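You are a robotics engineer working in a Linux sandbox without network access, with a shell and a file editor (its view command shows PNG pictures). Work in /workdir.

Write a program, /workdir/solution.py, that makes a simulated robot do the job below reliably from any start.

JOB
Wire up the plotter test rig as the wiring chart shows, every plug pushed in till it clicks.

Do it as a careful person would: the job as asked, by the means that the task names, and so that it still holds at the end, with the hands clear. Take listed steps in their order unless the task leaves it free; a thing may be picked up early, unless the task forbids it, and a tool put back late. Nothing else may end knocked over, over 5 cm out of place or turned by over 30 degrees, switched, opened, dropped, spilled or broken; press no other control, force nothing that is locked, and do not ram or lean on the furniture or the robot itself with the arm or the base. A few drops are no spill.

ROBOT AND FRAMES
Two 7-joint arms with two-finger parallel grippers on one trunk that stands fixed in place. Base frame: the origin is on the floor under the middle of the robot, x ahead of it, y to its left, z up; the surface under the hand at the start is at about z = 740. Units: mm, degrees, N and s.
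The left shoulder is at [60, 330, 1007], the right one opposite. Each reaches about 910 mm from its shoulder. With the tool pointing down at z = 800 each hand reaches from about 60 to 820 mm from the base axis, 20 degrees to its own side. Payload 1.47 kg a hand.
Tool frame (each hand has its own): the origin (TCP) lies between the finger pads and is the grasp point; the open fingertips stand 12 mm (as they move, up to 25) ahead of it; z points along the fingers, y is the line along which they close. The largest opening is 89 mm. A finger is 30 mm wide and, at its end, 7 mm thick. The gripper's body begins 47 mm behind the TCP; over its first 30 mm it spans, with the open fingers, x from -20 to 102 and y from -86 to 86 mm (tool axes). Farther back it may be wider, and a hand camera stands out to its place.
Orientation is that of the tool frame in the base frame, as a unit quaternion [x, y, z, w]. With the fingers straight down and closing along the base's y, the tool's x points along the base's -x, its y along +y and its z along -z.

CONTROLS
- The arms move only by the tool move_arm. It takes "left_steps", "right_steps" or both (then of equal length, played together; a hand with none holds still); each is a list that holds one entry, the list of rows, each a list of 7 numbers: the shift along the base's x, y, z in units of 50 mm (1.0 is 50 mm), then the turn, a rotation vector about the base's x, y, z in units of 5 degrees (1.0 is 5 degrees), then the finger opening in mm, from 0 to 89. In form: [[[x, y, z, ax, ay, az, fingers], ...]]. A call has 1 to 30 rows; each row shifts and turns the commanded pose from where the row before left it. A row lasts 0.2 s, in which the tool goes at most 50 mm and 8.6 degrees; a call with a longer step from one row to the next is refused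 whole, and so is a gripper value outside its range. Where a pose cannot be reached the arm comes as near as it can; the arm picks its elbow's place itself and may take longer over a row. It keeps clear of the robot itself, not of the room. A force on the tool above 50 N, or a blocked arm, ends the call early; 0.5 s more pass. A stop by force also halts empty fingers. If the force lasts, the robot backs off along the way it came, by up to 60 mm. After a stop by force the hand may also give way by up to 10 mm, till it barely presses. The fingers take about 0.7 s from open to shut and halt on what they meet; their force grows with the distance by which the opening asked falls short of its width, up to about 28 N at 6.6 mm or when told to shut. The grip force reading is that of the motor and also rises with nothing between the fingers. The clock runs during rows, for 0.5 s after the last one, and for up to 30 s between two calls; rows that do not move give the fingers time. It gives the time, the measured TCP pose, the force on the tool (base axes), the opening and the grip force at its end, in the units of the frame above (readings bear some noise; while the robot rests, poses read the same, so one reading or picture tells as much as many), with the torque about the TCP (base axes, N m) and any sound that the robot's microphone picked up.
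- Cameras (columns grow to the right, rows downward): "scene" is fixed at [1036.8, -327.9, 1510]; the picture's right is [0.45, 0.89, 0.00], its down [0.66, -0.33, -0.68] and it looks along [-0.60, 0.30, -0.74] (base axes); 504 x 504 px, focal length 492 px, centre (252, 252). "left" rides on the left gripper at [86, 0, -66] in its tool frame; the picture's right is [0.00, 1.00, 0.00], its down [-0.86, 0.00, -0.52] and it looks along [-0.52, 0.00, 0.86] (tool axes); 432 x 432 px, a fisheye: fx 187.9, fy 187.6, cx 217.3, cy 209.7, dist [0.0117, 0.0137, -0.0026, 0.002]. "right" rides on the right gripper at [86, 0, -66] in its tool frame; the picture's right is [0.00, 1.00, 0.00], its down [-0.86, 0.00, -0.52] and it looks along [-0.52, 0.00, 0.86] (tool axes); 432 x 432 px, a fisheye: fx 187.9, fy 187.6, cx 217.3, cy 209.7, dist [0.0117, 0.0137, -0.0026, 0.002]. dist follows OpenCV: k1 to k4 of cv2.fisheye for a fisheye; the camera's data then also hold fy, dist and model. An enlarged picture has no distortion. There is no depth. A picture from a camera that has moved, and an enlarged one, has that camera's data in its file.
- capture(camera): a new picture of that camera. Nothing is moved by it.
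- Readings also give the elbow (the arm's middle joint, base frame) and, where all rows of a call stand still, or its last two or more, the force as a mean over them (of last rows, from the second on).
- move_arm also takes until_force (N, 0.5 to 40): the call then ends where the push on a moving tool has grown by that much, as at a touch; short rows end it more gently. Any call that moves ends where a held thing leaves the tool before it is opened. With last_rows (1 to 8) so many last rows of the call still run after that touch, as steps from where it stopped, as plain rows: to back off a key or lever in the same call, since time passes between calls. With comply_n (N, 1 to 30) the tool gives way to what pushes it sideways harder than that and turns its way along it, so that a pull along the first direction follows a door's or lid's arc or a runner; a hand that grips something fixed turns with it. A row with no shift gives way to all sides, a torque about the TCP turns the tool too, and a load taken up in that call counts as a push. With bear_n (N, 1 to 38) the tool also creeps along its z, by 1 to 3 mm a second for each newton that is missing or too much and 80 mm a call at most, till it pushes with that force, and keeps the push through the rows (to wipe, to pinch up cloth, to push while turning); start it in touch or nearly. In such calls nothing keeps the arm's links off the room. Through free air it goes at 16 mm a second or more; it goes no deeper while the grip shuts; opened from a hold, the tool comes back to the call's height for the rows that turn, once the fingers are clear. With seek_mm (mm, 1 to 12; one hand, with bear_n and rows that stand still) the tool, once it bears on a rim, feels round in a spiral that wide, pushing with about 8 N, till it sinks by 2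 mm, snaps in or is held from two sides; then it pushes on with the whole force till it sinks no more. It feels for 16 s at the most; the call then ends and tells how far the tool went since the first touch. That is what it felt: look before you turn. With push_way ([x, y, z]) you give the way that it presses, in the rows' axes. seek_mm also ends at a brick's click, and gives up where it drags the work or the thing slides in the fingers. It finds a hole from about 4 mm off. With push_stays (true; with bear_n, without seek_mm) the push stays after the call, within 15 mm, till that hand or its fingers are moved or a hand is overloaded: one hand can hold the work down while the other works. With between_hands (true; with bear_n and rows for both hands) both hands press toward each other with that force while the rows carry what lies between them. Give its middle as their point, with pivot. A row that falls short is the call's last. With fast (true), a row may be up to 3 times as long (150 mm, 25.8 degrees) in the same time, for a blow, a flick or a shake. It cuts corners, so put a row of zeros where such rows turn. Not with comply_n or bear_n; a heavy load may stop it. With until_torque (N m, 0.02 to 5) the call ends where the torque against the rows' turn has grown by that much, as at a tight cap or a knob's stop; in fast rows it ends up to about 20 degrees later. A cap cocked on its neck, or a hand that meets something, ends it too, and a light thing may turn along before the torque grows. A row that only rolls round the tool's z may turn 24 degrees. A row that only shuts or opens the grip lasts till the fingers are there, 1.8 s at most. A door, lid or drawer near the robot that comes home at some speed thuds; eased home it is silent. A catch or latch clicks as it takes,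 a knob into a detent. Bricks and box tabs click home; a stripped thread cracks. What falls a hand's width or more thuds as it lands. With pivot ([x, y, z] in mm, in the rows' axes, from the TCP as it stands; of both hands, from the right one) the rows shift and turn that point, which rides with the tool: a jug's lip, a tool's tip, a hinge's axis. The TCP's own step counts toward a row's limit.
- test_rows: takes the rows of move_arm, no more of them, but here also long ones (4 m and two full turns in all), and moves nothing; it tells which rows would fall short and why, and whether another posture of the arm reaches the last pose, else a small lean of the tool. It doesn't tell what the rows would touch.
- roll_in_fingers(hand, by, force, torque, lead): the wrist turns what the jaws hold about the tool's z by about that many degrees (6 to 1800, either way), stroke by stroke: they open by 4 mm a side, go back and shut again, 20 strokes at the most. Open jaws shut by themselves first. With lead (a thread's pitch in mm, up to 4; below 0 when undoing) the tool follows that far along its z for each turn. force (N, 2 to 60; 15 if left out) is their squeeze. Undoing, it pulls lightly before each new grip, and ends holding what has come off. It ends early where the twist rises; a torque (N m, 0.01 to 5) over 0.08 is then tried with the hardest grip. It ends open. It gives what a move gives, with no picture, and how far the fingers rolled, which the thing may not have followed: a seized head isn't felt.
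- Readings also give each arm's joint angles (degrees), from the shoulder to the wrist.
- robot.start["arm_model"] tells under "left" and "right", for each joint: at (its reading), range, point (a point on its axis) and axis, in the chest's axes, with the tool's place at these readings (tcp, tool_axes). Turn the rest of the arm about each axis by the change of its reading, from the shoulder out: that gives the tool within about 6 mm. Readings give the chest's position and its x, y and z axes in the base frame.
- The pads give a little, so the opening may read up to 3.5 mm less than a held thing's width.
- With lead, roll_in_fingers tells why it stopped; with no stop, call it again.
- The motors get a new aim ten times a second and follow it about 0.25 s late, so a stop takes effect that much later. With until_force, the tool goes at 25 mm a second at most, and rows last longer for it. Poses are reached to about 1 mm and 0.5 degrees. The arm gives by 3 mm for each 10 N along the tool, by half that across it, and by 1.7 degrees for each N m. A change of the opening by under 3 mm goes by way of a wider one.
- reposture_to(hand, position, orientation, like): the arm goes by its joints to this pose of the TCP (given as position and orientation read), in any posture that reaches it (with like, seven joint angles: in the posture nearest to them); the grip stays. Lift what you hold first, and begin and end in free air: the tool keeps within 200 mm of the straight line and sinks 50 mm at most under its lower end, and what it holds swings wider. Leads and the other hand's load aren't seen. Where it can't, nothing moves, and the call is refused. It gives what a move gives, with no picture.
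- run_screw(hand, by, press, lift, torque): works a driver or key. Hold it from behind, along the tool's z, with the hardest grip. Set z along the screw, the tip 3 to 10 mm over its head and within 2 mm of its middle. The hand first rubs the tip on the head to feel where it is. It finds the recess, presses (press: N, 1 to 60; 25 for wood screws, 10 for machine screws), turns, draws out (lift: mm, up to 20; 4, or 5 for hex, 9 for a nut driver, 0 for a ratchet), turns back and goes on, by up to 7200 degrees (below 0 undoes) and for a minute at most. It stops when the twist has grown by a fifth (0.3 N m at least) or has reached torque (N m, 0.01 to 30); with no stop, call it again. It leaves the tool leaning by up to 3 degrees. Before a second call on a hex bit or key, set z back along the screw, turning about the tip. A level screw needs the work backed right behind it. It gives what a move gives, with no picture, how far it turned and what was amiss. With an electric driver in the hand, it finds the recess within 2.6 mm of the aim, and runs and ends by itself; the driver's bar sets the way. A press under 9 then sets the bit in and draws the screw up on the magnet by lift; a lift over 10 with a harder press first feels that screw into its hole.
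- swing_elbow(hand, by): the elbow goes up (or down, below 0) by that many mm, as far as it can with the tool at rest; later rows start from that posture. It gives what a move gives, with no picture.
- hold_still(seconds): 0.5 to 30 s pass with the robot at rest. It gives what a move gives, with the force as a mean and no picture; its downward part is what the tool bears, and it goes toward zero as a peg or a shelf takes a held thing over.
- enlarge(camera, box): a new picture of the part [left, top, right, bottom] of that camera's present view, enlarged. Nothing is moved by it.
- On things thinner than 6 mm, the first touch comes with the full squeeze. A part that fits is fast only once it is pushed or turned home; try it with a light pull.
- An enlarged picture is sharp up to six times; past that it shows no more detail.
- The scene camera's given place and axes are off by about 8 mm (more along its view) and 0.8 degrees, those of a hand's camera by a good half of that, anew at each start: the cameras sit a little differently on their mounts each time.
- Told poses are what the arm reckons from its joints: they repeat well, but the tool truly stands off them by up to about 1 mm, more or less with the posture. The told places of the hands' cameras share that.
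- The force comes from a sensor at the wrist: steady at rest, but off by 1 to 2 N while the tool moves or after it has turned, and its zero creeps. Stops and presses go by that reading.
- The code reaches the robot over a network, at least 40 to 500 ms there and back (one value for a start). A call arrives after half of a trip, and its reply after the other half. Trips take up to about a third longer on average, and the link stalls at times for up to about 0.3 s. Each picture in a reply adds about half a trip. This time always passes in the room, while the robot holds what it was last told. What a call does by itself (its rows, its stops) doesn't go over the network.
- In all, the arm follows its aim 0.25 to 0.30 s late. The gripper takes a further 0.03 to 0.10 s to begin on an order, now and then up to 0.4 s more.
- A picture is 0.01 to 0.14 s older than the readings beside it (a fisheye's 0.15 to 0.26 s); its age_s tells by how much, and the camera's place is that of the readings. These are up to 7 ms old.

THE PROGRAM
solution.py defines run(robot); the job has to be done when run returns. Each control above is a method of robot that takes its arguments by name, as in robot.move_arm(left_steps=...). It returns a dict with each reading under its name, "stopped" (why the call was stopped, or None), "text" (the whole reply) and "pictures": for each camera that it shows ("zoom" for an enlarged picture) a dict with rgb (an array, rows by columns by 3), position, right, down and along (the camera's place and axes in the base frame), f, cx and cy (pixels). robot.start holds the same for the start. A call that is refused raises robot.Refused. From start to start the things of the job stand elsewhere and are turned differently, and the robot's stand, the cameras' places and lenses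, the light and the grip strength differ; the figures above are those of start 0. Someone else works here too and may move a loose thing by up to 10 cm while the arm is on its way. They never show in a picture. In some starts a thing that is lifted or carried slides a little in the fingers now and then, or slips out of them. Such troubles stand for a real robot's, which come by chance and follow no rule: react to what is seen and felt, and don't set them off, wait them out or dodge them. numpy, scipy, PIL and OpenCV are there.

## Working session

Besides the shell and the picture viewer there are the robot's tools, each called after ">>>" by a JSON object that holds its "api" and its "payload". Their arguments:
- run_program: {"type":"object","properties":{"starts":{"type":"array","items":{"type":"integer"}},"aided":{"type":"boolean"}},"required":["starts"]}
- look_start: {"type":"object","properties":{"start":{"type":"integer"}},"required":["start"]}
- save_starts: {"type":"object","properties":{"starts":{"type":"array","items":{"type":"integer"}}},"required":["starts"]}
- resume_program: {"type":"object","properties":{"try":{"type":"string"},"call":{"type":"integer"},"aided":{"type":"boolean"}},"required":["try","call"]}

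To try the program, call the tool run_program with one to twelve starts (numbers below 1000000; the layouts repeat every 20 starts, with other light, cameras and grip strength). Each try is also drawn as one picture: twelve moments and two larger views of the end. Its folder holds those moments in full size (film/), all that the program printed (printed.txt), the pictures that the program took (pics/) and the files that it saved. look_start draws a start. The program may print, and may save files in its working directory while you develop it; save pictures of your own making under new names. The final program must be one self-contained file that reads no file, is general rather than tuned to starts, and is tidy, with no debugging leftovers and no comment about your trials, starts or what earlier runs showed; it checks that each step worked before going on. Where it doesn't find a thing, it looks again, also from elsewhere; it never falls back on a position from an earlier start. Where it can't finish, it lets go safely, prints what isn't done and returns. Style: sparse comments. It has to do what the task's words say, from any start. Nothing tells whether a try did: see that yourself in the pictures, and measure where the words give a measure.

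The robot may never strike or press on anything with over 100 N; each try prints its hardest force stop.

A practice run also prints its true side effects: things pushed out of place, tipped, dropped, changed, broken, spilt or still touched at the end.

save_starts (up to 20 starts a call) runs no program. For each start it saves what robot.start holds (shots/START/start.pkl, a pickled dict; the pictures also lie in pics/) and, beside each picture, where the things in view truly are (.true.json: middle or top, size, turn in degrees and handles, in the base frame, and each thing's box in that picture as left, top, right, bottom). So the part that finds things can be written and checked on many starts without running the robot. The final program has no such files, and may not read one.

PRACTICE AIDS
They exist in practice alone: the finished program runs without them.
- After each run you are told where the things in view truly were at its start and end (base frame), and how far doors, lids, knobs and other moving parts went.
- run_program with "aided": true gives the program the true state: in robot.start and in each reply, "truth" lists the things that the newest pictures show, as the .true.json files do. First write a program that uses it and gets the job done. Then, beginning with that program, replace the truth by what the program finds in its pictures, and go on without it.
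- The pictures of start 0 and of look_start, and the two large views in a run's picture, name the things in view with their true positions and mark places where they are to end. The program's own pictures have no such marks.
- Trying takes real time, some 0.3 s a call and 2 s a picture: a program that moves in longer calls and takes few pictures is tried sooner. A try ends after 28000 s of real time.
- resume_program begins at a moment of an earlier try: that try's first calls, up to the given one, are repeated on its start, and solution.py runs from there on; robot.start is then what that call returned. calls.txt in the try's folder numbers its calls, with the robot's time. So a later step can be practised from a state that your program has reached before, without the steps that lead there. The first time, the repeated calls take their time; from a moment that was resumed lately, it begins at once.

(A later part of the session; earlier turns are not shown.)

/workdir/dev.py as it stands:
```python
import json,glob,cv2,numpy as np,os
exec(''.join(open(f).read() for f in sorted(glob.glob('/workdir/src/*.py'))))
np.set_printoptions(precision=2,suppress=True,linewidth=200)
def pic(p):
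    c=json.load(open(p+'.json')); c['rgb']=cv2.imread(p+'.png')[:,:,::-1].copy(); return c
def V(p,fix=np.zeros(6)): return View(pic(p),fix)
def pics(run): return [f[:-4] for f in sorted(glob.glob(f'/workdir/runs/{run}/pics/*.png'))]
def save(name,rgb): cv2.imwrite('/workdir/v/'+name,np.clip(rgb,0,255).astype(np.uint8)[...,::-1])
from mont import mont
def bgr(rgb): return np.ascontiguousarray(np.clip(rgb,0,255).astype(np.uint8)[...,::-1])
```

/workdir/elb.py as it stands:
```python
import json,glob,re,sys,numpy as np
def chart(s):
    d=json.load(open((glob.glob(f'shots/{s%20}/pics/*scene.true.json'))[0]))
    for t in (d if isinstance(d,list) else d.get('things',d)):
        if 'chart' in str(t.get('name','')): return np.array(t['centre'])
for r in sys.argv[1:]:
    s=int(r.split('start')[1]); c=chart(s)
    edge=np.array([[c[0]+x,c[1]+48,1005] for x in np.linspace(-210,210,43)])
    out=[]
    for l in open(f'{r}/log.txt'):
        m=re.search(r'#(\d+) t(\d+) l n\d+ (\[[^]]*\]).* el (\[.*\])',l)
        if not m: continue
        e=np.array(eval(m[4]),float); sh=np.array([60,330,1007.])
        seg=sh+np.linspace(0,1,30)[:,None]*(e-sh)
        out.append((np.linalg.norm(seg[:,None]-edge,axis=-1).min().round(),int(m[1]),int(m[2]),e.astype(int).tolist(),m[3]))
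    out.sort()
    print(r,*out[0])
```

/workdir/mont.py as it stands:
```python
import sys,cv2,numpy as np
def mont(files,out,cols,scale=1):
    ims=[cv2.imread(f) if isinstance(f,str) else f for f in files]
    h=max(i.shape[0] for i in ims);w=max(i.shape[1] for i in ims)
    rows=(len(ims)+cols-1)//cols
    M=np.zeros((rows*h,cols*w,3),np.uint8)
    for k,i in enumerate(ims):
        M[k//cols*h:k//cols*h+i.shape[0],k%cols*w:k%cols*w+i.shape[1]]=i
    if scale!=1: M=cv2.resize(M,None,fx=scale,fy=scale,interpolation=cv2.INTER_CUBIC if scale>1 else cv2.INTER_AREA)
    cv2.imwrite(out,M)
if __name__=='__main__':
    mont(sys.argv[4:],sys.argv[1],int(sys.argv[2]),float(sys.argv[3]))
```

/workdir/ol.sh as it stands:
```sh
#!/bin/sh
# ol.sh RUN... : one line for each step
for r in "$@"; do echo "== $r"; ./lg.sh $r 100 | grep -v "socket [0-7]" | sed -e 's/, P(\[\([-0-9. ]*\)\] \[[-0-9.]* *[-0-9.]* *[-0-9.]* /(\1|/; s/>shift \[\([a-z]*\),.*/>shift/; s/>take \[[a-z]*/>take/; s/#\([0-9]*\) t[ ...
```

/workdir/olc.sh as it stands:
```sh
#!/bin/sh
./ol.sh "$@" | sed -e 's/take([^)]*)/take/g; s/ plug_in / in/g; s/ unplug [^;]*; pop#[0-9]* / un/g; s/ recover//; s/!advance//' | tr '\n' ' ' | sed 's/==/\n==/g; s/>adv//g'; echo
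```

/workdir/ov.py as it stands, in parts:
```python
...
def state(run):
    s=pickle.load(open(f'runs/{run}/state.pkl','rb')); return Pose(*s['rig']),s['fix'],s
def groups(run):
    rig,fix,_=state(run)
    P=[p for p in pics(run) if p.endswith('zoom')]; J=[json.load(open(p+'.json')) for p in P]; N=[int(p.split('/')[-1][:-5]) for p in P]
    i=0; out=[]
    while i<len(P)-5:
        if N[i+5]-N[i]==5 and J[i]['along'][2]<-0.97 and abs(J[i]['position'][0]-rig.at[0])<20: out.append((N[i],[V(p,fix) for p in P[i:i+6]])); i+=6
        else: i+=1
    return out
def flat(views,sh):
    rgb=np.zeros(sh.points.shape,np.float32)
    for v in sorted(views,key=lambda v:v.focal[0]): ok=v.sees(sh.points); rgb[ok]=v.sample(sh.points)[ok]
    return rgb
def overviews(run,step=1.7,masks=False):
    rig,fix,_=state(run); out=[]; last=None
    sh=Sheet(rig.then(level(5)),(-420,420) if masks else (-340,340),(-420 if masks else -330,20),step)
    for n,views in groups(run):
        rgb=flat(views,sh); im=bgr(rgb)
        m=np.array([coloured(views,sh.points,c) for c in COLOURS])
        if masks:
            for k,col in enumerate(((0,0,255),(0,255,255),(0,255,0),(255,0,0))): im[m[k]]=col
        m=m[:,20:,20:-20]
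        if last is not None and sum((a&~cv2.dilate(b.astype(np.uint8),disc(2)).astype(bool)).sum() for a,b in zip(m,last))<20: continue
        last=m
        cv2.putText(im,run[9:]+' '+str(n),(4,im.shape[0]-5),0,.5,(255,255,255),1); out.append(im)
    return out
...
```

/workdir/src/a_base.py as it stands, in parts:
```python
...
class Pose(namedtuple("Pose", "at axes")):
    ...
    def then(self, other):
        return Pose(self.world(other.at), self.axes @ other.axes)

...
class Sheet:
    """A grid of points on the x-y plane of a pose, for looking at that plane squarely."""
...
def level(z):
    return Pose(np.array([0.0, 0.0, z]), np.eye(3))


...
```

>>> {"api": "run_program", "payload": {"starts": [37,39]}}

```text
start 37: the program ran to its end; ended at 768 s after 494 calls; force stops 0; side effects: none; picture: runs/022_start37/film.png
truly, at the start (base frame, mm): yellow lead middle [491.0, -211.0, 743.0]; yellow plug middle [475.0, -82.0, 747.0], turned -8.0 degrees; yellow plug middle [540.0, -91.0, 746.0], turned -8.0 degrees; blue lead middle [369.0, -164.0, 744.0]; blue plug middle [329.0, -27.0, 746.0], turned 4.0 degrees; blue plug middle [388.0, -53.0, 747.0], turned 13.0 degrees; red lead middle [759.0, -130.0, 743.0]; red plug middle [707.0, -11.0, 746.0], turned 9.0 degrees; red plug middle [772.0, -1.0, 746.0], turned 9.0 degrees; green lead middle [468.0, -102.0, 743.0]; green plug middle [469.0, 25.0, 746.0], turned -15.0 degrees; green plug middle [534.0, 11.0, 746.0], turned -16.0 degrees; wiring chart middle [536.0, 235.0, 873.0], turned 0.0 degrees
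truly, at the end (base frame, mm): yellow lead middle [445.0, -72.0, 760.0]; yellow plug middle [400.0, 51.0, 779.0], turned 0.0 degrees; yellow plug middle [485.0, 51.0, 778.0], turned 0.0 degrees; blue lead middle [652.0, -59.0, 757.0]; blue plug middle [525.0, 51.0, 779.0], turned 1.0 degrees; blue plug middle [779.0, 51.0, 778.0], turned -3.0 degrees; red lead middle [438.0, -59.0, 759.0]; red plug middle [310.0, 51.0, 779.0], turned 1.0 degrees; red plug middle [565.0, 51.0, 778.0], turned -1.0 degrees; green lead middle [646.0, -72.0, 759.0]; green plug middle [605.0, 51.0, 779.0], turned 0.0 degrees; green plug middle [689.0, 51.0, 778.0], turned -2.0 degrees; wiring chart middle [536.0, 235.0, 873.0], turned 0.0 degrees
seated [0, 1, 2, 3, 4, 5, 6, 7] t 768

start 39: the program ran to its end; ended at 587 s after 367 calls; force stops 0; side effects: none; picture: runs/022_start39/film.png
truly, at the start (base frame, mm): yellow lead middle [689.0, -64.0, 743.0]; yellow plug middle [622.0, 36.0, 746.0], turned 32.0 degrees; yellow plug middle [678.0, 71.0, 746.0], turned 32.0 degrees; blue lead middle [348.0, -90.0, 743.0]; blue plug middle [282.0, 22.0, 746.0], turned 16.0 degrees; blue plug middle [345.0, 40.0, 746.0], turned 16.0 degrees; red lead middle [774.0, -155.0, 743.0]; red plug middle [746.0, -28.0, 746.0], turned -2.0 degrees; red plug middle [812.0, -31.0, 746.0], turned -2.0 degrees; green lead middle [476.0, -133.0, 743.0]; green plug middle [452.0, -5.0, 746.0], turned -4.0 degrees; green plug middle [518.0, -10.0, 746.0], turned -4.0 degrees; wiring chart middle [545.0, 292.0, 873.0], turned 0.0 degrees
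truly, at the end (base frame, mm): yellow lead middle [423.0, -20.0, 759.0]; yellow plug middle [400.0, 101.0, 779.0], turned 0.0 degrees; yellow plug middle [485.0, 101.0, 778.0], turned 0.0 degrees; blue lead middle [652.0, -9.0, 758.0]; blue plug middle [525.0, 101.0, 779.0], turned 1.0 degrees; blue plug middle [779.0, 101.0, 778.0], turned -2.0 degrees; red lead middle [438.0, -9.0, 759.0]; red plug middle [310.0, 101.0, 779.0], turned 0.0 degrees; red plug middle [565.0, 101.0, 778.0], turned -1.0 degrees; green lead middle [650.0, -22.0, 759.0]; green plug middle [605.0, 101.0, 778.0], turned 0.0 degrees; green plug middle [690.0, 101.0, 779.0], turned 0.0 degrees; wiring chart middle [545.0, 292.0, 873.0], turned 0.0 degrees
seated [0, 1, 2, 3, 4, 5, 6, 7] t 587
```

```bash
cd /workdir && ./olc.sh 022_start37 022_start39; python3 elb.py runs/022_start*
```

```text
== 022_start37  ance [blue] fetch  [blue] take in[1] un in[7]  [blue] take in[1]  [green] fetch  [green] fetch  [green] take in[3] un in[6]  [green] take in[3]  [red] fetch  [red] take in[2]  [red] take in[4]  [yellow] fetch  [yellow] fetch  [yellow] take in[0]  [yellow] take in[5] check_sockets;  
== 022_start39  ance [blue] take in[1] un in[7]  [blue] take in[1]  [green] take in[6]  [green] take in[3]  [red] fetch  [red] take in[2]  [red] take in[4]  [yellow] fetch  [yellow] take in[0]  [yellow] take in[5] check_sockets;  
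runs/022_start37 120.0 102 158 [309, 199, 1106] [771.3, 8.4, 790.1]
runs/022_start39 145.0 136 206 [318, 229, 1117] [690.7, 57.1, 800.2]
```

>>> {"api": "run_program", "payload": {"starts": [42,43,45,46,47,48,49,54,58,52]}}

```text
start 42: the program ran to its end; ended at 516 s after 442 calls; force stops 0; side effects: none; picture: runs/023_start42/film.png
truly, at the start (base frame, mm): yellow lead middle [548.0, -58.0, 743.0]; yellow plug middle [576.0, 69.0, 746.0], turned -26.0 degrees; yellow plug middle [634.0, 38.0, 746.0], turned -26.0 degrees; blue lead middle [357.0, -50.0, 743.0]; blue plug middle [334.0, 77.0, 746.0], turned -4.0 degrees; blue plug middle [399.0, 72.0, 746.0], turned -4.0 degrees; red lead middle [708.0, -98.0, 743.0]; red plug middle [693.0, 31.0, 746.0], turned -8.0 degrees; red plug middle [759.0, 21.0, 746.0], turned -8.0 degrees; green lead middle [507.0, -61.0, 745.0]; green plug middle [458.0, 52.0, 746.0], turned 9.0 degrees; green plug middle [514.0, 72.0, 747.0], turned 9.0 degrees; wiring chart middle [506.0, 298.0, 873.0], turned 0.0 degrees
truly, at the end (base frame, mm): yellow lead middle [448.0, -22.0, 759.0]; yellow plug middle [400.0, 101.0, 779.0], turned 0.0 degrees; yellow plug middle [485.0, 101.0, 778.0], turned 0.0 degrees; blue lead middle [651.0, -9.0, 757.0]; blue plug middle [525.0, 101.0, 778.0], turned 1.0 degrees; blue plug middle [780.0, 101.0, 778.0], turned -2.0 degrees; red lead middle [438.0, -9.0, 758.0]; red plug middle [310.0, 101.0, 778.0], turned 0.0 degrees; red plug middle [565.0, 101.0, 778.0], turned -1.0 degrees; green lead middle [642.0, -20.0, 760.0]; green plug middle [605.0, 101.0, 778.0], turned 0.0 degrees; green plug middle [690.0, 101.0, 779.0], turned -1.0 degrees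; wiring chart middle [506.0, 298.0, 873.0], turned 0.0 degrees
Trying again: the fingers closed to 0 mm, not 4.
seated [0, 1, 2, 3, 4, 5, 6, 7] t 516

start 43: the program ran to its end; ended at 533 s after 439 calls; force stops 0; side effects: none; picture: runs/023_start43/film.png
truly, at the start (base frame, mm): yellow lead middle [567.0, -76.0, 743.0]; yellow plug middle [547.0, 52.0, 746.0], turned -6.0 degrees; yellow plug middle [613.0, 45.0, 746.0], turned -6.0 degrees; blue lead middle [353.0, -108.0, 743.0]; blue plug middle [334.0, 20.0, 746.0], turned -6.0 degrees; blue plug middle [399.0, 13.0, 746.0], turned -6.0 degrees; red lead middle [730.0, -55.0, 743.0]; red plug middle [679.0, 64.0, 746.0], turned 9.0 degrees; red plug middle [744.0, 74.0, 746.0], turned 9.0 degrees; green lead middle [456.0, -48.0, 743.0]; green plug middle [404.0, 76.0, 746.0], turned -3.0 degrees; green plug middle [470.0, 72.0, 746.0], turned -3.0 degrees; wiring chart middle [528.0, 290.0, 873.0], turned -1.0 degrees; contour slice middle [987.0, -119.0, 745.0], turned 0.0 degrees
truly, at the end (base frame, mm): yellow lead middle [451.0, -21.0, 759.0]; yellow plug middle [400.0, 101.0, 779.0], turned 0.0 degrees; yellow plug middle [485.0, 101.0, 778.0], turned 0.0 degrees; blue lead middle [651.0, -9.0, 757.0]; blue plug middle [525.0, 101.0, 778.0], turned 1.0 degrees; blue plug middle [779.0, 101.0, 778.0], turned -2.0 degrees; red lead middle [438.0, -9.0, 758.0]; red plug middle [311.0, 101.0, 779.0], turned 1.0 degrees; red plug middle [564.0, 101.0, 778.0], turned -1.0 degrees; green lead middle [668.0, -18.0, 759.0]; green plug middle [605.0, 101.0, 778.0], turned 0.0 degrees; green plug middle [690.0, 101.0, 778.0], turned 0.0 degrees; wiring chart middle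 [528.0, 290.0, 873.0], turned -1.0 degrees
seated [0, 1, 2, 3, 4, 5, 6, 7] t 533

start 45: the program ran to its end; ended at 524 s after 413 calls; force stops 0; side effects: none; picture: runs/023_start45/film.png
truly, at the start (base frame, mm): yellow lead middle [690.0, -86.0, 743.0]; yellow plug middle [665.0, 41.0, 746.0], turned -4.0 degrees; yellow plug middle [730.0, 37.0, 746.0], turned -4.0 degrees; blue lead middle [291.0, -48.0, 742.0]; blue plug middle [314.0, 80.0, 746.0], turned -25.0 degrees; blue plug middle [374.0, 52.0, 746.0], turned -25.0 degrees; red lead middle [832.0, -87.0, 743.0]; red plug middle [812.0, 41.0, 746.0], turned -6.0 degrees; red plug middle [877.0, 35.0, 746.0], turned -6.0 degrees; green lead middle [465.0, -109.0, 743.0]; green plug middle [485.0, 19.0, 746.0], turned -24.0 degrees; green plug middle [546.0, -7.0, 746.0], turned -24.0 degrees; wiring chart middle [636.0, 289.0, 873.0], turned 1.0 degrees
truly, at the end (base frame, mm): yellow lead middle [498.0, -22.0, 759.0]; yellow plug middle [450.0, 101.0, 778.0], turned -1.0 degrees; yellow plug middle [535.0, 101.0, 779.0], turned 0.0 degrees; blue lead middle [700.0, -9.0, 757.0]; blue plug middle [575.0, 101.0, 778.0], turned 1.0 degrees; blue plug middle [829.0, 101.0, 778.0], turned -3.0 degrees; red lead middle [488.0, -9.0, 759.0]; red plug middle [360.0, 101.0, 778.0], turned 1.0 degrees; red plug middle [615.0, 101.0, 778.0], turned -2.0 degrees; green lead middle [697.0, -22.0, 759.0]; green plug middle [655.0, 101.0, 778.0], turned -1.0 degrees; green plug middle [740.0, 101.0, 778.0], turned -1.0 degrees; wiring chart middle [636.0, 289.0, 873.0], turned 1.0 degrees
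seated [0, 1, 2, 3, 4, 5, 6, 7] t 524

start 46: the program ran to its end; ended at 547 s after 413 calls; force stops 0; side effects: none; picture: runs/023_start46/film.png
truly, at the start (base frame, mm): yellow lead middle [609.0, -113.0, 743.0]; yellow plug middle [605.0, 17.0, 746.0], turned -5.0 degrees; yellow plug middle [661.0, 2.0, 746.0], turned -9.0 degrees; blue lead middle [332.0, -105.0, 744.0]; blue plug middle [351.0, 25.0, 746.0], turned -19.0 degrees; blue plug middle [409.0, -5.0, 746.0], turned -22.0 degrees; red lead middle [723.0, -138.0, 743.0]; red plug middle [757.0, -15.0, 746.0], turned -25.0 degrees; red plug middle [814.0, -44.0, 746.0], turned -34.0 degrees; green lead middle [432.0, -98.0, 744.0]; green plug middle [459.0, 19.0, 746.0], turned -31.0 degrees; green plug middle [523.0, 6.0, 746.0], turned -26.0 degrees; wiring chart middle [559.0, 288.0, 873.0], turned 1.0 degrees
truly, at the end (base frame, mm): yellow lead middle [497.0, -22.0, 759.0]; yellow plug middle [450.0, 101.0, 778.0], turned 0.0 degrees; yellow plug middle [535.0, 101.0, 778.0], turned 0.0 degrees; blue lead middle [703.0, -9.0, 758.0]; blue plug middle [575.0, 101.0, 778.0], turned 1.0 degrees; blue plug middle [829.0, 101.0, 778.0], turned -3.0 degrees; red lead middle [488.0, -9.0, 758.0]; red plug middle [360.0, 101.0, 778.0], turned 1.0 degrees; red plug middle [615.0, 101.0, 778.0], turned -1.0 degrees; green lead middle [701.0, -22.0, 759.0]; green plug middle [655.0, 101.0, 778.0], turned 0.0 degrees; green plug middle [740.0, 101.0, 778.0], turned -1.0 degrees; wiring chart middle [559.0, 288.0, 873.0], turned 1.0 degrees
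seated [0, 1, 2, 3, 4, 5, 6, 7] t 547

start 47: the program ran to its end; ended at 598 s after 416 calls; force stops 0; side effects: none; picture: runs/023_start47/film.png
truly, at the start (base frame, mm): yellow lead middle [724.0, -92.0, 743.0]; yellow plug middle [643.0, 9.0, 746.0], turned 24.0 degrees; yellow plug middle [704.0, 36.0, 746.0], turned 24.0 degrees; blue lead middle [427.0, -97.0, 743.0]; blue plug middle [357.0, 12.0, 746.0], turned 18.0 degrees; blue plug middle [420.0, 32.0, 746.0], turned 18.0 degrees; red lead middle [826.0, -36.0, 743.0]; red plug middle [794.0, 89.0, 746.0], turned -1.0 degrees; red plug middle [860.0, 89.0, 746.0], turned -1.0 degrees; green lead middle [535.0, -149.0, 743.0]; green plug middle [507.0, -23.0, 746.0], turned -2.0 degrees; green plug middle [573.0, -25.0, 746.0], turned -2.0 degrees; wiring chart middle [611.0, 296.0, 873.0], turned 0.0 degrees
truly, at the end (base frame, mm): yellow lead middle [498.0, -22.0, 759.0]; yellow plug middle [450.0, 101.0, 779.0], turned 0.0 degrees; yellow plug middle [535.0, 101.0, 778.0], turned 0.0 degrees; blue lead middle [703.0, -9.0, 758.0]; blue plug middle [576.0, 101.0, 778.0], turned 1.0 degrees; blue plug middle [829.0, 101.0, 778.0], turned -2.0 degrees; red lead middle [488.0, -9.0, 759.0]; red plug middle [360.0, 101.0, 778.0], turned 0.0 degrees; red plug middle [615.0, 101.0, 778.0], turned -1.0 degrees; green lead middle [698.0, -22.0, 759.0]; green plug middle [655.0, 101.0, 779.0], turned -1.0 degrees; green plug middle [740.0, 101.0, 778.0], turned -1.0 degrees; wiring chart middle [611.0, 296.0, 873.0], turned 0.0 degrees
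seated [0, 1, 2, 3, 4, 5, 6, 7] t 598

start 48: the program ran to its end; ended at 700 s after 520 calls; force stops 0; side effects: none; picture: runs/023_start48/film.png
truly, at the start (base frame, mm): yellow lead middle [684.0, -98.0, 743.0]; yellow plug middle [656.0, 28.0, 746.0], turned -2.0 degrees; yellow plug middle [722.0, 26.0, 746.0], turned -2.0 degrees; blue lead middle [490.0, -223.0, 739.0]; blue plug middle [453.0, -100.0, 746.0], turned 2.0 degrees; blue plug middle [519.0, -97.0, 746.0], turned 2.0 degrees; red lead middle [771.0, -46.0, 743.0]; red plug middle [753.0, 88.0, 746.0], turned -20.0 degrees; red plug middle [815.0, 65.0, 746.0], turned -20.0 degrees; green lead middle [496.0, -37.0, 746.0]; green plug middle [500.0, 81.0, 746.0], turned -20.0 degrees; green plug middle [562.0, 58.0, 746.0], turned -20.0 degrees; wiring chart middle [613.0, 291.0, 873.0], turned 0.0 degrees
truly, at the end (base frame, mm): yellow lead middle [497.0, -22.0, 760.0]; yellow plug middle [450.0, 101.0, 779.0], turned 0.0 degrees; yellow plug middle [535.0, 101.0, 778.0], turned 0.0 degrees; blue lead middle [710.0, -7.0, 756.0]; blue plug middle [575.0, 101.0, 779.0], turned 1.0 degrees; blue plug middle [829.0, 101.0, 778.0], turned -3.0 degrees; red lead middle [496.0, -8.0, 758.0]; red plug middle [360.0, 101.0, 779.0], turned 0.0 degrees; red plug middle [615.0, 101.0, 778.0], turned -1.0 degrees; green lead middle [697.0, -12.0, 757.0]; green plug middle [655.0, 101.0, 779.0], turned 0.0 degrees; green plug middle [739.0, 101.0, 778.0], turned -2.0 degrees; wiring chart middle [613.0, 291.0, 873.0], turned 0.0 degrees
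Trying again: the blue plug cannot be gripped where it lies.
seated [0, 1, 2, 3, 4, 5, 6, 7] t 700

start 49: the program ran to its end; ended at 699 s after 797 calls; force stops 0; side effects: rig yellow lead is still touched; picture: runs/023_start49/film.png
truly, at the start (base frame, mm): yellow lead middle [752.0, 11.0, 744.0]; yellow plug middle [654.0, 95.0, 746.0], turned 35.0 degrees; yellow plug middle [708.0, 133.0, 746.0], turned 35.0 degrees; blue lead middle [407.0, -89.0, 742.0]; blue plug middle [376.0, 37.0, 746.0], turned -1.0 degrees; blue plug middle [442.0, 36.0, 746.0], turned -1.0 degrees; red lead middle [773.0, -35.0, 744.0]; red plug middle [799.0, 93.0, 747.0], turned -26.0 degrees; red plug middle [858.0, 62.0, 746.0], turned -27.0 degrees; green lead middle [532.0, -19.0, 743.0]; green plug middle [539.0, 110.0, 746.0], turned -18.0 degrees; green plug middle [602.0, 90.0, 746.0], turned -18.0 degrees; wiring chart middle [593.0, 393.0, 873.0], turned 1.0 degrees
truly, at the end (base frame, mm): yellow lead middle [342.0, -538.0, 1002.0]; yellow plug middle [379.0, -548.0, 903.0], turned 164.0 degrees; yellow plug middle [323.0, -533.0, 851.0], turned 166.0 degrees; blue lead middle [703.0, 91.0, 757.0]; blue plug middle [575.0, 201.0, 778.0], turned 1.0 degrees; blue plug middle [830.0, 201.0, 778.0], turned -2.0 degrees; red lead middle [489.0, 91.0, 759.0]; red plug middle [360.0, 201.0, 779.0], turned 1.0 degrees; red plug middle [615.0, 201.0, 778.0], turned -1.0 degrees; green lead middle [697.0, 78.0, 758.0]; green plug middle [655.0, 201.0, 778.0], turned -1.0 degrees; green plug middle [740.0, 201.0, 778.0], turned -1.0 degrees; wiring chart middle [593.0, 393.0, 873.0], turned 1.0 degrees
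Trying again: the left arm did not get there (it fell short).
Letting go where it is: the left arm did not get there (it fell short).
Trying again: the fingers closed to 9 mm, not 4.
Trying again: the yellow lead cannot be gripped where it lies.
Trying again: the yellow lead cannot be gripped where it lies.
Trying again: the yellow lead cannot be gripped where it lies.
Trying again: the yellow lead cannot be gripped where it lies.
Trying again: the yellow lead cannot be gripped where it lies.
Trying again: the yellow lead cannot be gripped where it lies.
Trying again: the yellow lead cannot be gripped where it lies.
Trying again: the yellow lead cannot be gripped where it lies.
Trying again: the yellow lead cannot be gripped where it lies.
Trying again: the yellow lead cannot be gripped where it lies.
Trying again: the yellow lead cannot be gripped where it lies.
Trying again: the yellow lead cannot be gripped where it lies.
Trying again: the yellow lead cannot be gripped where it lies.
Trying again: the yellow lead cannot be gripped where it lies.
Trying again: the yellow lead cannot be gripped where it lies.
Trying again: the yellow lead cannot be gripped where it lies.
Trying again: the yellow lead cannot be gripped where it lies.
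Trying again: the yellow lead cannot be gripped where it lies.
Trying again: the yellow lead cannot be gripped where it lies.
Not fully plugged in: yellow
seated [1, 2, 3, 4, 6, 7] t 699

start 54: the program ran to its end; ended at 563 s after 410 calls; force stops 0; side effects: none; picture: runs/023_start54/film.png
truly, at the start (base frame, mm): yellow lead middle [578.0, -155.0, 744.0]; yellow plug middle [557.0, -23.0, 747.0], turned -4.0 degrees; yellow plug middle [632.0, -39.0, 747.0], turned -8.0 degrees; blue lead middle [389.0, -93.0, 744.0]; blue plug middle [308.0, 13.0, 747.0], turned 27.0 degrees; blue plug middle [369.0, 30.0, 747.0], turned 24.0 degrees; red lead middle [605.0, -70.0, 743.0]; red plug middle [627.0, 57.0, 746.0], turned -22.0 degrees; red plug middle [688.0, 31.0, 746.0], turned -23.0 degrees; green lead middle [402.0, -46.0, 744.0]; green plug middle [429.0, 80.0, 746.0], turned -26.0 degrees; green plug middle [489.0, 51.0, 746.0], turned -27.0 degrees; wiring chart middle [546.0, 291.0, 873.0], turned 0.0 degrees
truly, at the end (base frame, mm): yellow lead middle [448.0, -22.0, 759.0]; yellow plug middle [400.0, 101.0, 779.0], turned 0.0 degrees; yellow plug middle [485.0, 101.0, 778.0], turned 0.0 degrees; blue lead middle [653.0, -9.0, 757.0]; blue plug middle [525.0, 101.0, 778.0], turned 1.0 degrees; blue plug middle [779.0, 101.0, 778.0], turned -3.0 degrees; red lead middle [438.0, -9.0, 759.0]; red plug middle [310.0, 101.0, 779.0], turned 1.0 degrees; red plug middle [565.0, 101.0, 778.0], turned -1.0 degrees; green lead middle [650.0, -22.0, 759.0]; green plug middle [605.0, 101.0, 779.0], turned -1.0 degrees; green plug middle [690.0, 101.0, 778.0], turned 0.0 degrees; wiring chart middle [546.0, 291.0, 873.0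], turned 0.0 degrees
truly, parts that move: hand granulator crank turns from 0 (shut) to 360 (open) degrees: 0 at the start, 0 to 0 on the way, 0 at the end
seated [0, 1, 2, 3, 4, 5, 6, 7] t 563

start 58: the program ran to its end; ended at 631 s after 443 calls; force stops 0; side effects: none; picture: runs/023_start58/film.png
truly, at the start (base frame, mm): yellow lead middle [733.0, -60.0, 743.0]; yellow plug middle [648.0, 38.0, 746.0], turned 25.0 degrees; yellow plug middle [707.0, 66.0, 746.0], turned 26.0 degrees; blue lead middle [466.0, -127.0, 744.0]; blue plug middle [377.0, -33.0, 746.0], turned 30.0 degrees; blue plug middle [435.0, -1.0, 746.0], turned 28.0 degrees; red lead middle [734.0, -139.0, 745.0]; red plug middle [777.0, -16.0, 747.0], turned -36.0 degrees; red plug middle [832.0, -55.0, 747.0], turned -34.0 degrees; green lead middle [560.0, -131.0, 743.0]; green plug middle [528.0, -8.0, 746.0], turned 0.0 degrees; green plug middle [594.0, -3.0, 746.0], turned -1.0 degrees; wiring chart middle [585.0, 286.0, 873.0], turned 0.0 degrees
truly, at the end (base frame, mm): yellow lead middle [497.0, -22.0, 759.0]; yellow plug middle [450.0, 101.0, 779.0], turned 0.0 degrees; yellow plug middle [535.0, 101.0, 778.0], turned 0.0 degrees; blue lead middle [705.0, -9.0, 758.0]; blue plug middle [576.0, 101.0, 778.0], turned 2.0 degrees; blue plug middle [830.0, 101.0, 778.0], turned -1.0 degrees; red lead middle [488.0, -9.0, 759.0]; red plug middle [360.0, 101.0, 778.0], turned 1.0 degrees; red plug middle [615.0, 101.0, 778.0], turned -1.0 degrees; green lead middle [697.0, -22.0, 759.0]; green plug middle [655.0, 101.0, 779.0], turned -1.0 degrees; green plug middle [739.0, 101.0, 778.0], turned -2.0 degrees; wiring chart middle [585.0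, 286.0, 873.0], turned 0.0 degrees
seated [0, 1, 2, 3, 4, 5, 6, 7] t 631

start 52: the program ran to its end; ended at 555 s after 415 calls; force stops 0; side effects: none; picture: runs/023_start52/film.png
truly, at the start (base frame, mm): yellow lead middle [730.0, -47.0, 743.0]; yellow plug middle [672.0, 56.0, 746.0], turned 30.0 degrees; yellow plug middle [729.0, 89.0, 746.0], turned 30.0 degrees; blue lead middle [386.0, -67.0, 743.0]; blue plug middle [380.0, 62.0, 746.0], turned -12.0 degrees; blue plug middle [445.0, 49.0, 746.0], turned -12.0 degrees; red lead middle [809.0, -136.0, 743.0]; red plug middle [784.0, -9.0, 746.0], turned -3.0 degrees; red plug middle [850.0, -13.0, 746.0], turned -3.0 degrees; green lead middle [538.0, -125.0, 743.0]; green plug middle [510.0, 1.0, 746.0], turned -2.0 degrees; green plug middle [576.0, -1.0, 746.0], turned -2.0 degrees; wiring chart middle [566.0, 287.0, 873.0], turned 0.0 degrees
truly, at the end (base frame, mm): yellow lead middle [468.0, -18.0, 759.0]; yellow plug middle [450.0, 101.0, 779.0], turned 0.0 degrees; yellow plug middle [535.0, 101.0, 778.0], turned 0.0 degrees; blue lead middle [702.0, -9.0, 757.0]; blue plug middle [575.0, 101.0, 778.0], turned 1.0 degrees; blue plug middle [829.0, 101.0, 778.0], turned -1.0 degrees; red lead middle [488.0, -9.0, 758.0]; red plug middle [360.0, 101.0, 778.0], turned 0.0 degrees; red plug middle [615.0, 101.0, 778.0], turned -1.0 degrees; green lead middle [698.0, -22.0, 758.0]; green plug middle [655.0, 101.0, 779.0], turned 0.0 degrees; green plug middle [740.0, 101.0, 778.0], turned -1.0 degrees; wiring chart middle [566.0, 287.0, 873.0], turned 0.0 degrees
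seated [0, 1, 2, 3, 4, 5, 6, 7] t 555
```

```bash
cd /workdir; ./olc.sh 023_start42 023_start43 023_start45 023_start46 023_start47 023_start48 023_start54 023_start58 023_start52 | sed 's/ take in/ in/g; s/check_sockets;//'; n=$(grep -n ">advance \[yellow\]" runs/023_start49/log.txt | head -1 | cut -d: -f1); sed -n "$n,$((n+125))p" runs/023_start49/log.txt | grep -v "enlarge\|close_look\|fits\|checked_plugs\|_grip" | sed 's/^ *//; s/stopped in row.*asked/FORCE/' | cut -c1-150 | head -80
```

```text
== 023_start42  ance [blue] in[1] un in[7]  [blue] in[1]  [green] fetch;  the fingers closed to 0 mm, not 4  [green] fetch  [green] in[6]  [green] in[3]  [red] fetch  [red] in[2]  [red] in[4]  [yellow] fetch  [yellow] in[0]  [yellow] in[5]   
== 023_start43  ance [blue] fetch  [blue] in[1] un in[7]  [blue] in[1]  [green] fetch  [green] in[6]  [green] in[3]  [red] fetch  [red] in[2]  [red] in[4]  [yellow] fetch  [yellow] fetch  [yellow] in[0]  [yellow] in[5]   
== 023_start45  ance [blue] in[1] un in[7]  [blue] in[1]  [green] in[3] un in[6]  [green] in[3]  [red] fetch  [red] fetch  [red] in[2]  [red] in[4]  [yellow] fetch  [yellow] in[0]  [yellow] in[5]   
== 023_start46  ance [blue] fetch  [blue] in[1] un in[7]  [blue] in[1]  [green] in[3] un in[6]  [green] in[3]  [red] fetch  [red] in[2]  [red] in[4]  [yellow] fetch  [yellow] in[0]  [yellow] in[5]   
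== 023_start47  ance [blue] in[1] un in[7]  [blue] in[1]  [green] fetch  [green] in[3] un in[6]  [green] in[3]  [red] fetch  [red] in[2]  [red] in[4]  [yellow] fetch  [yellow] in[0]  [yellow] in[5]   
== 023_start48  ance [blue] fetch  [blue] in[1] un in[7]  [blue] take;  the blue plug cannot be gripped where it lies  [blue] shift [blue] take lay_down; #157 t220 r n21 [329.9, -539.9, 1080.8] F [-0.5, 0.7, -0.3] g 25.9 thud   [blue] in[1]  [green] fetch  [green] in[3] un in[6]  [green] in[3]  [red] fetch  [red] fetch  [red] in[2]  [red] in[4]  [yellow] fetch  [yellow] in[0]  [yellow] in[5]   
== 023_start54  ance [blue] fetch  [blue] in[1] un in[7]  [blue] in[1]  [green] in[6]  [green] in[3]  [red] fetch  [red] in[2]  [red] in[4]  [yellow] fetch  [yellow] in[0]  [yellow] in[5]   
== 023_start58  ance [blue] fetch  [blue] in[1] un in[7]  [blue] in[1]  [green] fetch  [green] in[3] un in[6]  [green] in[3]  [red] fetch  [red] in[2]  [red] in[4]  [yellow] fetch  [yellow] in[0]  [yellow] in[5]   
== 023_start52  ance [blue] in[1] un in[7]  [blue] in[1]  [green] fetch  [green] in[3] un in[6]  [green] in[3]  [red] fetch  [red] in[2]  [red] in[4]  [yellow] fetch  [yellow] in[0]  [yellow] in[5]   
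>advance [yellow]
>pick [yellow, 0]
>look_over [yellow]
#359 t442 l n9 [594.6, 184.2, 968.3] F [-0.1, 0.1, 0.2] g 88.8     el [219, 504, 1188]
>rearrange [yellow, True]
>fetch [yellow]
>hover [yellow, G(right [ 701.1 -159.2  764.7] [178.6   0.   -0. ] o32 h[-0.   0.  22.4] sp52)]
#375 t452 l n14 [329.7, 439.0, 1131.2] F [0.3, 0.3, -0.1] g 88.8     el [-45, 524, 1207]
#376 t456 r n17 [702.1, -158.2, 834.4] F [-0.4, -0.3, -0.6] g 39.6     el [315, -316, 1160]
>close_on [yellow, G(right [ 701.1 -159.2  764.7] [178.6   0.   -0. ] o32 h[-0.   0.  22.4] sp52)]
#379 t459 r n3 [700.5, -159.5, 784.6] F [-0.1, 0.0, -0.1] g 32.4     el [324, -317, 1144]
#380 t460 r n4 [701.4, -159.5, 764.4] F [0.1, -0.3, -0.1] g 32.4 ['until_force']    el [329, -314, 1134]
#381 t462 r n1 [701.5, -159.5, 764.6] F [0.0, -0.1, 0.1] g 9.2     el [329, -314, 1135]
!close_on the fingers closed to 9 mm, not 4
!fetch the fingers closed to 9 mm, not 4
!rearrange the fingers closed to 9 mm, not 4
!pick the fingers closed to 9 mm, not 4
!advance the fingers closed to 9 mm, not 4
>recover []
>let_go [right]
#383 t464 r n3 [701.1, -159.2, 809.9] F [-0.2, -0.2, -0.2] g 19.2     el [319, -315, 1153]
#384 t468 r n20 [330.0, -540.3, 1080.3] F [-0.1, 0.3, 0.0] g 19.2     el [1, -268, 1292]
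>advance [yellow]
>pick [yellow, 0]
>look_over [yellow]
#385 t472 l n12 [595.9, 184.9, 970.8] F [0.6, 0.0, 0.0] g 88.8     el [221, 506, 1185]
#393 t475 l n5 [424.8, 185.1, 969.2] F [0.4, 0.0, 0.2] g 88.8     el [84, 560, 1194]
#399 swing_elbow ([424.4, 185.0, 969.6], [22.9, 370.9, 1300.1], None, 88.8)
#400 t480 l n9 [705.6, 184.8, 969.5] F [0.4, 0.3, 0.1] g 88.8     el [283, 262, 1192]
>rearrange [yellow, True]
>fetch [yellow]
<fetch False
>shift [yellow]
<shift False
<rearrange False
!pick the yellow lead cannot be gripped where it lies
!advance the yellow lead cannot be gripped where it lies
>recover []
>advance [yellow]
>pick [yellow, 0]
>look_over [yellow]
#406 t484 l n4 [594.6, 184.5, 969.5] F [0.0, -0.4, 0.8] g 88.8     el [181, 267, 1272]
#414 t487 l n5 [424.5, 185.1, 970.3] F [0.1, 0.1, 0.2] g 88.8     el [29, 415, 1291]
#420 swing_elbow ([424.8, 185.0, 970.3], [25.8, 392.9, 1295.8], None, 88.8)
#421 t492 l n9 [705.1, 184.8, 970.0] F [-0.1, -0.1, 0.0] g 88.8     el [283, 263, 1192]
>rearrange [yellow, True]
>fetch [yellow]
<fetch False
>shift [yellow]
<shift False
<rearrange False
!pick the yellow lead cannot be gripped where it lies
!advance the yellow lead cannot be gripped where it lies
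>recover []
>advance [yellow]
>pick [yellow, 0]
>look_over [yellow]
#427 t495 l n4 [595.0, 184.9, 969.2] F [0.4, 0.0, 0.2] g 88.8     el [183, 263, 1270]
```

View /workdir/runs/023_start49/film.png

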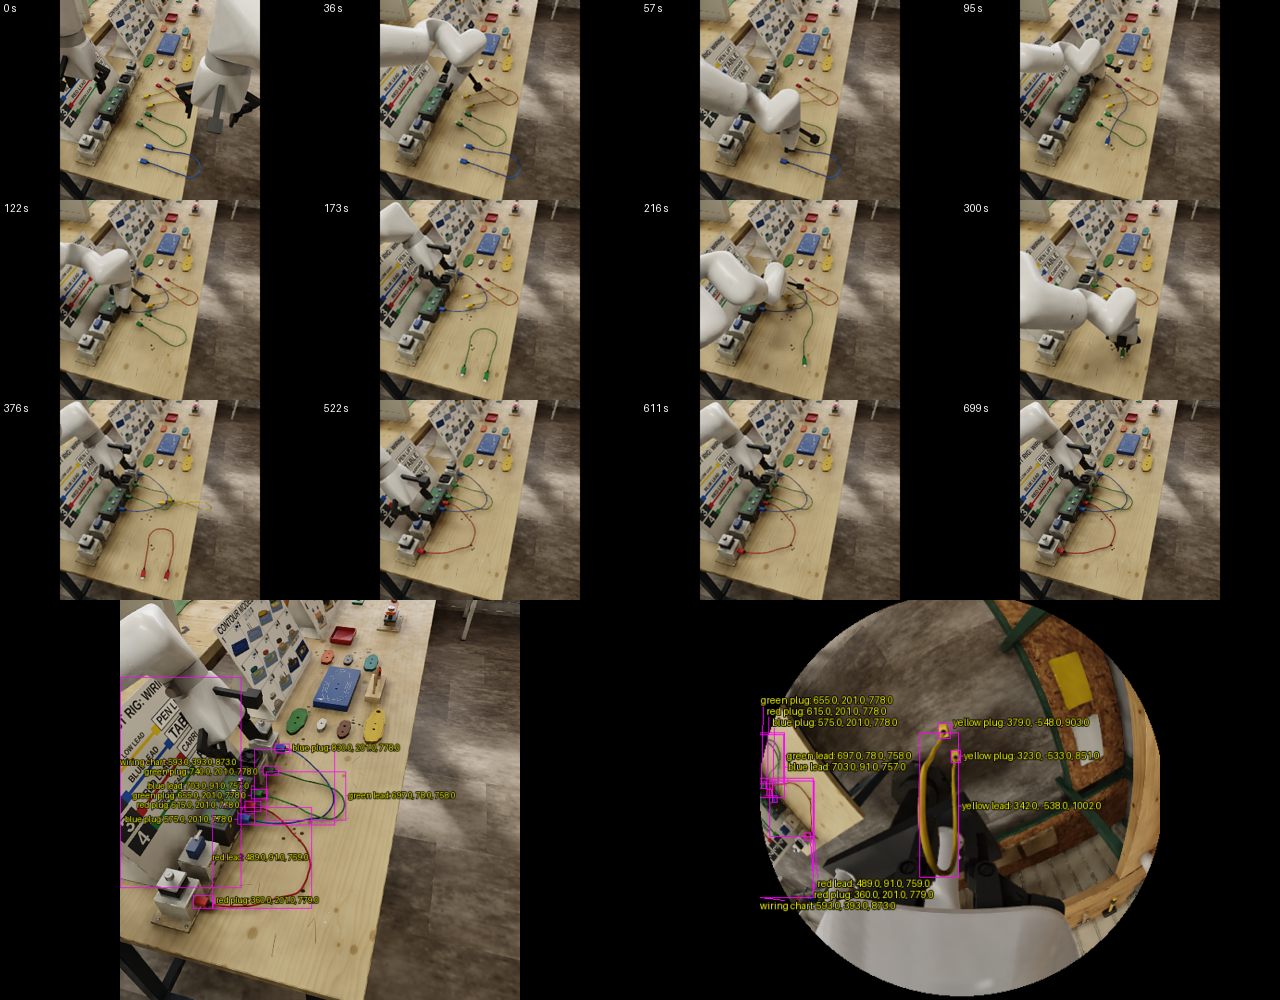

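```bash
cd /workdir && sed -i 's/(-420 if masks else -330,20)/(-420,20)/' ov.py && python3 - <<'E'
import ov
from dev import *
a=ov.overviews('023_start48',2.1)[:7]; b=ov.overviews('023_start49',2.1)
mont(a+[a[0]*0]+b[2:10],'v/a.png',4,1)
E
n=$(grep -n "thud" runs/023_start48/log.txt | head -1 | cut -d: -f1); sed -n "$((n-24)),$((n))p" runs/023_start48/log.txt | grep "#.* [lr] n\|>take\|>let" | sed 's/^ *//; s/stopped in row.*asked/FORCE/; s/ el \[.*//' | cut -c1-130; grep -B7 -m1 "fell short" runs/023_start49/log.txt | sed 's/^ *//' | cut -c1-170
```

```text
>take [blue, P([459.   67.9 746.2] [ 0.   0.  70.8]), fn]
#143 t193 l n16 [330.0, 440.1, 1130.2] F [0.5, -0.1, 0.1] g 88.7    
#144 t199 r n27 [491.5, 56.5, 836.6] F [1.2, -0.5, 0.1] g 39.6    
#147 t201 r n3 [473.5, 63.2, 788.6] F [1.0, -0.8, 0.3] g 29.5    
#148 t203 r n4 [466.8, 65.2, 769.5] F [0.2, 0.0, -0.3] g 29.5 ['until_force']   
#149 t204 r n1 [466.9, 65.3, 769.7] F [0.3, 0.0, -0.1] g 16.0    
#150 t205 r n3 [467.3, 65.3, 792.8] F [0.3, 0.0, -0.2] g 16.0    
#151 t208 r n11 [511.8, -13.1, 814.6] F [-0.9, 0.6, -0.3] g 16.0    
#152 t210 r n3 [510.9, -12.4, 789.5] F [-1.0, 0.7, -0.3] g 16.0    
#153 t212 r n6 [511.9, -13.0, 769.8] F [0.2, 0.1, 0.6] g 16.0 ['until_force'] FORCE; the commanded pose now lies on the row's line
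#154 t213 r n1 [511.6, -12.8, 771.8] F [0.1, 0.1, 0.0] g 16.0    
>let_go [right]
#156 t215 r n3 [511.5, -28.7, 813.4] F [-0.1, -0.1, -0.3] g 26.5    
#157 t220 r n21 [329.9, -539.9, 1080.8] F [-0.5, 0.7, -0.3] g 25.9   thud 
<measure_hold True
<line_up P([739.7 201.1 778.8] [ 0.   0.  -0.1])
#188 t219 l n2 [734.4, 174.2, 791.9] F [0.0, 0.0, -0.4] g 19.2     el [267, 178, 1157]
>push_home []
#189 t226 l n3 [735.7, 187.3, 791.4] F [0.5, -1.0, -0.4] g 16.8 ['bear_n', 'seek_mm', 'push_way'] stopped in row 3 (left hand): it sank and bears again, or is held from t
<push_home False
#190 t227 l n4 [736.7, 186.6, 790.8] F [-4.1, 16.5, 2.1] g 16.8     el [278, 182, 1145]
!plug_in the left arm did not get there (it fell short)
```

View /workdir/v/a.png

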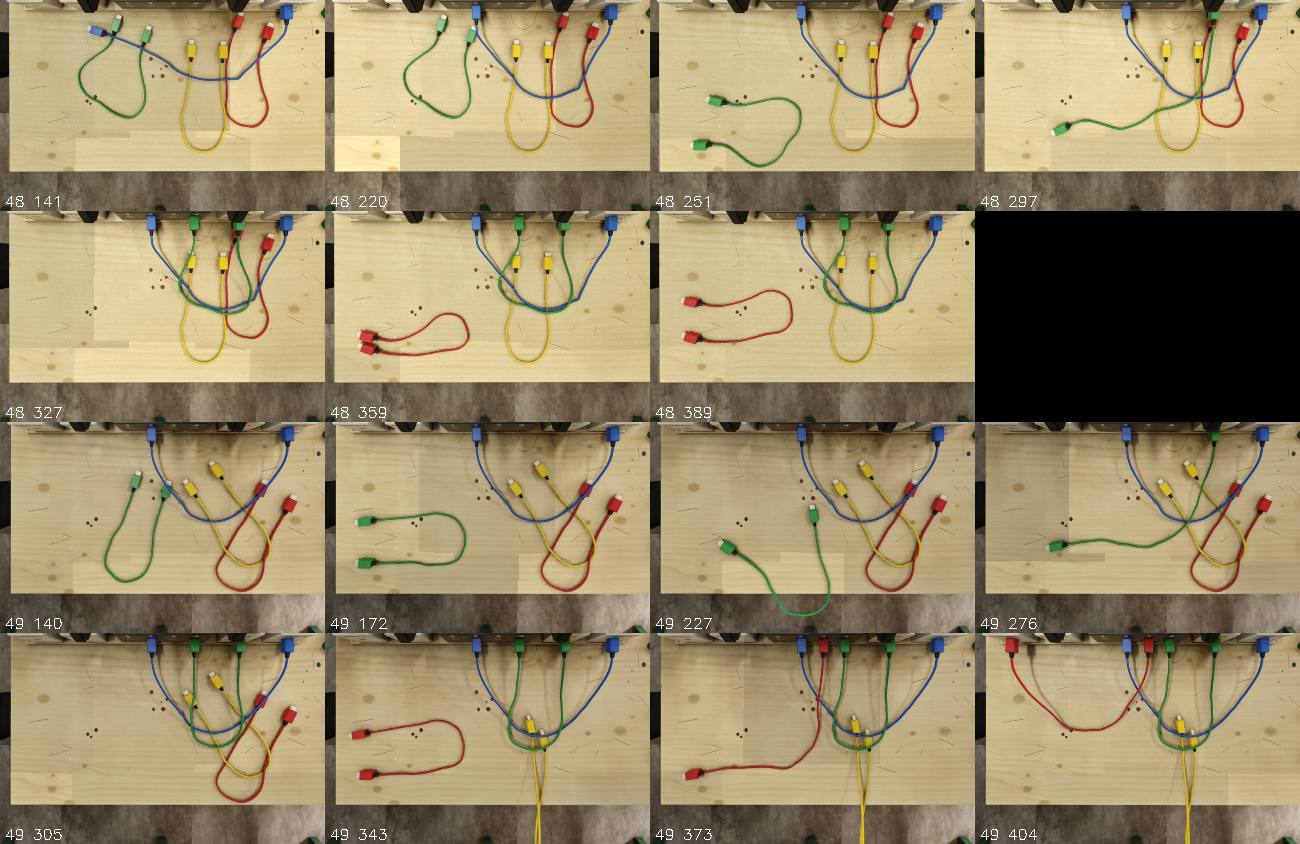

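```bash
cd /workdir && n=$(grep -n "#189 " runs/023_start49/log.txt | cut -d: -f1); sed -n "$((n-14)),$((n+24))p" runs/023_start49/log.txt | grep "#.* [lr] n\|repost\|!lay" | sed 's/^ *//; s/stopped in row.*asked/FORCE/; s/stopped in row.*measured one/SANK/; s/\[.bear[^]]*\]//' | cut -c1-170; python3 - <<'E'
import ov
from dev import *
rig,fix,_=ov.state('023_start48')
sh=Sheet(rig.then(level(5)),(-340,340),(-420,20),2.1)
g=ov.groups('023_start48'); print([n for n,_ in g][:8])
mont([bgr(ov.flat(v,sh)) for n,v in g[:6]],'v/a.png',3,1)
E
```

```text
#183 t216 l n1 [730.2, 157.6, 791.2] F [-0.4, 0.2, -0.2] g 19.2     el [245, 153, 1158]
#185 t217 l n2 [734.6, 156.3, 791.5] F [-0.1, 0.3, -0.6] g 19.2     el [265, 171, 1152]
#186 t218 l n1 [734.8, 156.2, 791.8] F [-0.1, 0.1, -0.2] g 19.2     el [265, 170, 1152]
#188 t219 l n2 [734.4, 174.2, 791.9] F [0.0, 0.0, -0.4] g 19.2     el [267, 178, 1157]
#189 t226 l n3 [735.7, 187.3, 791.4] F [0.5, -1.0, -0.4] g 16.8  SANK  [1.5, 5.2, -0.3] el [278, 187, 1151]
#190 t227 l n4 [736.7, 186.6, 790.8] F [-4.1, 16.5, 2.1] g 16.8     el [278, 182, 1145]
#191 t231 l n12 [588.6, 15.8, 805.1] F [0.3, -0.3, -0.2] g 16.0     el [158, 125, 1199]
!lay_down the left arm did not get there (it fell short)
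#193 t233 l n3 [572.1, 10.3, 846.2] F [-0.1, 0.1, -0.5] g 26.0     el [135, 137, 1221]
#194 t235 l n9 [594.8, 182.7, 968.8] F [0.3, -0.1, -1.2] g 88.8     el [182, 270, 1272]
[141, 159, 220, 251, 297, 327, 359, 389]
```

View /workdir/v/a.png

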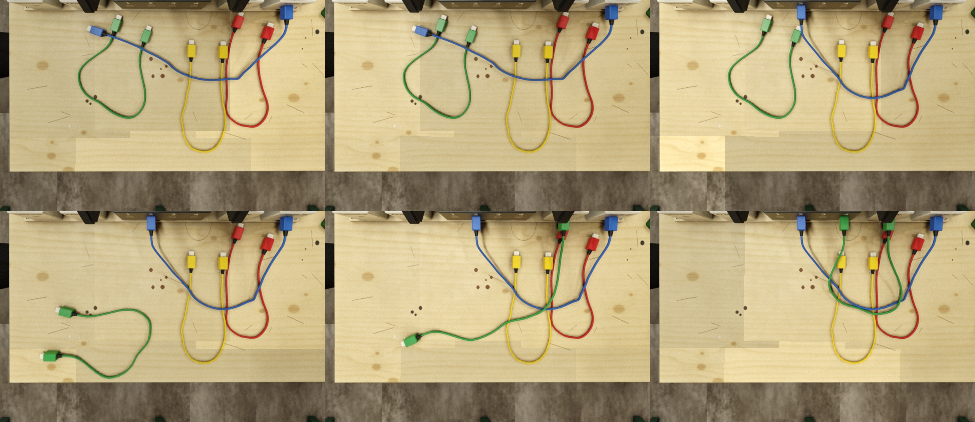

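```bash
cd /workdir && python3 - <<'E'
import glob,re,collections
c=collections.Counter()
for f in sorted(glob.glob('runs/01[5-9]_*/log.txt')+glob.glob('runs/02*/log.txt')):
    L=open(f).read().split('\n')
    for i,l in enumerate(L):
        if '>push_home' in l:
            g=[re.search(r' g ([\d.]+)',x) for x in L[:i][::-1][:6]]; g=next(float(m[1]) for m in g if m)
            r=next(x for x in L[i:] if '<push_home' in x or '!push' in x).split()[-1]
            c[(round(g*5)/5,r)]+=1
print(sorted(c.items()))
E
n=$(grep -n "thud" runs/023_start48/log.txt | head -1 | cut -d: -f1); sed -n "$n,\$p" runs/023_start48/log.txt | grep -m1 ">take"; grep -c thud runs/01[6-9]*/log.txt runs/02*/log.txt | grep -v ":0"
```

```text
[((15.8, 'True'), 23), ((16.0, 'True'), 234), ((16.4, 'True'), 5), ((16.6, 'True'), 1), ((19.2, 'False'), 1), ((19.6, 'False'), 1), ((20.0, 'True'), 3), ((20.4, 'True'), 48)]
      >take [blue, P([486.3 -38.6 745.8] [ 0.   0.  78.1]), fn]
runs/023_start48/log.txt:1
```

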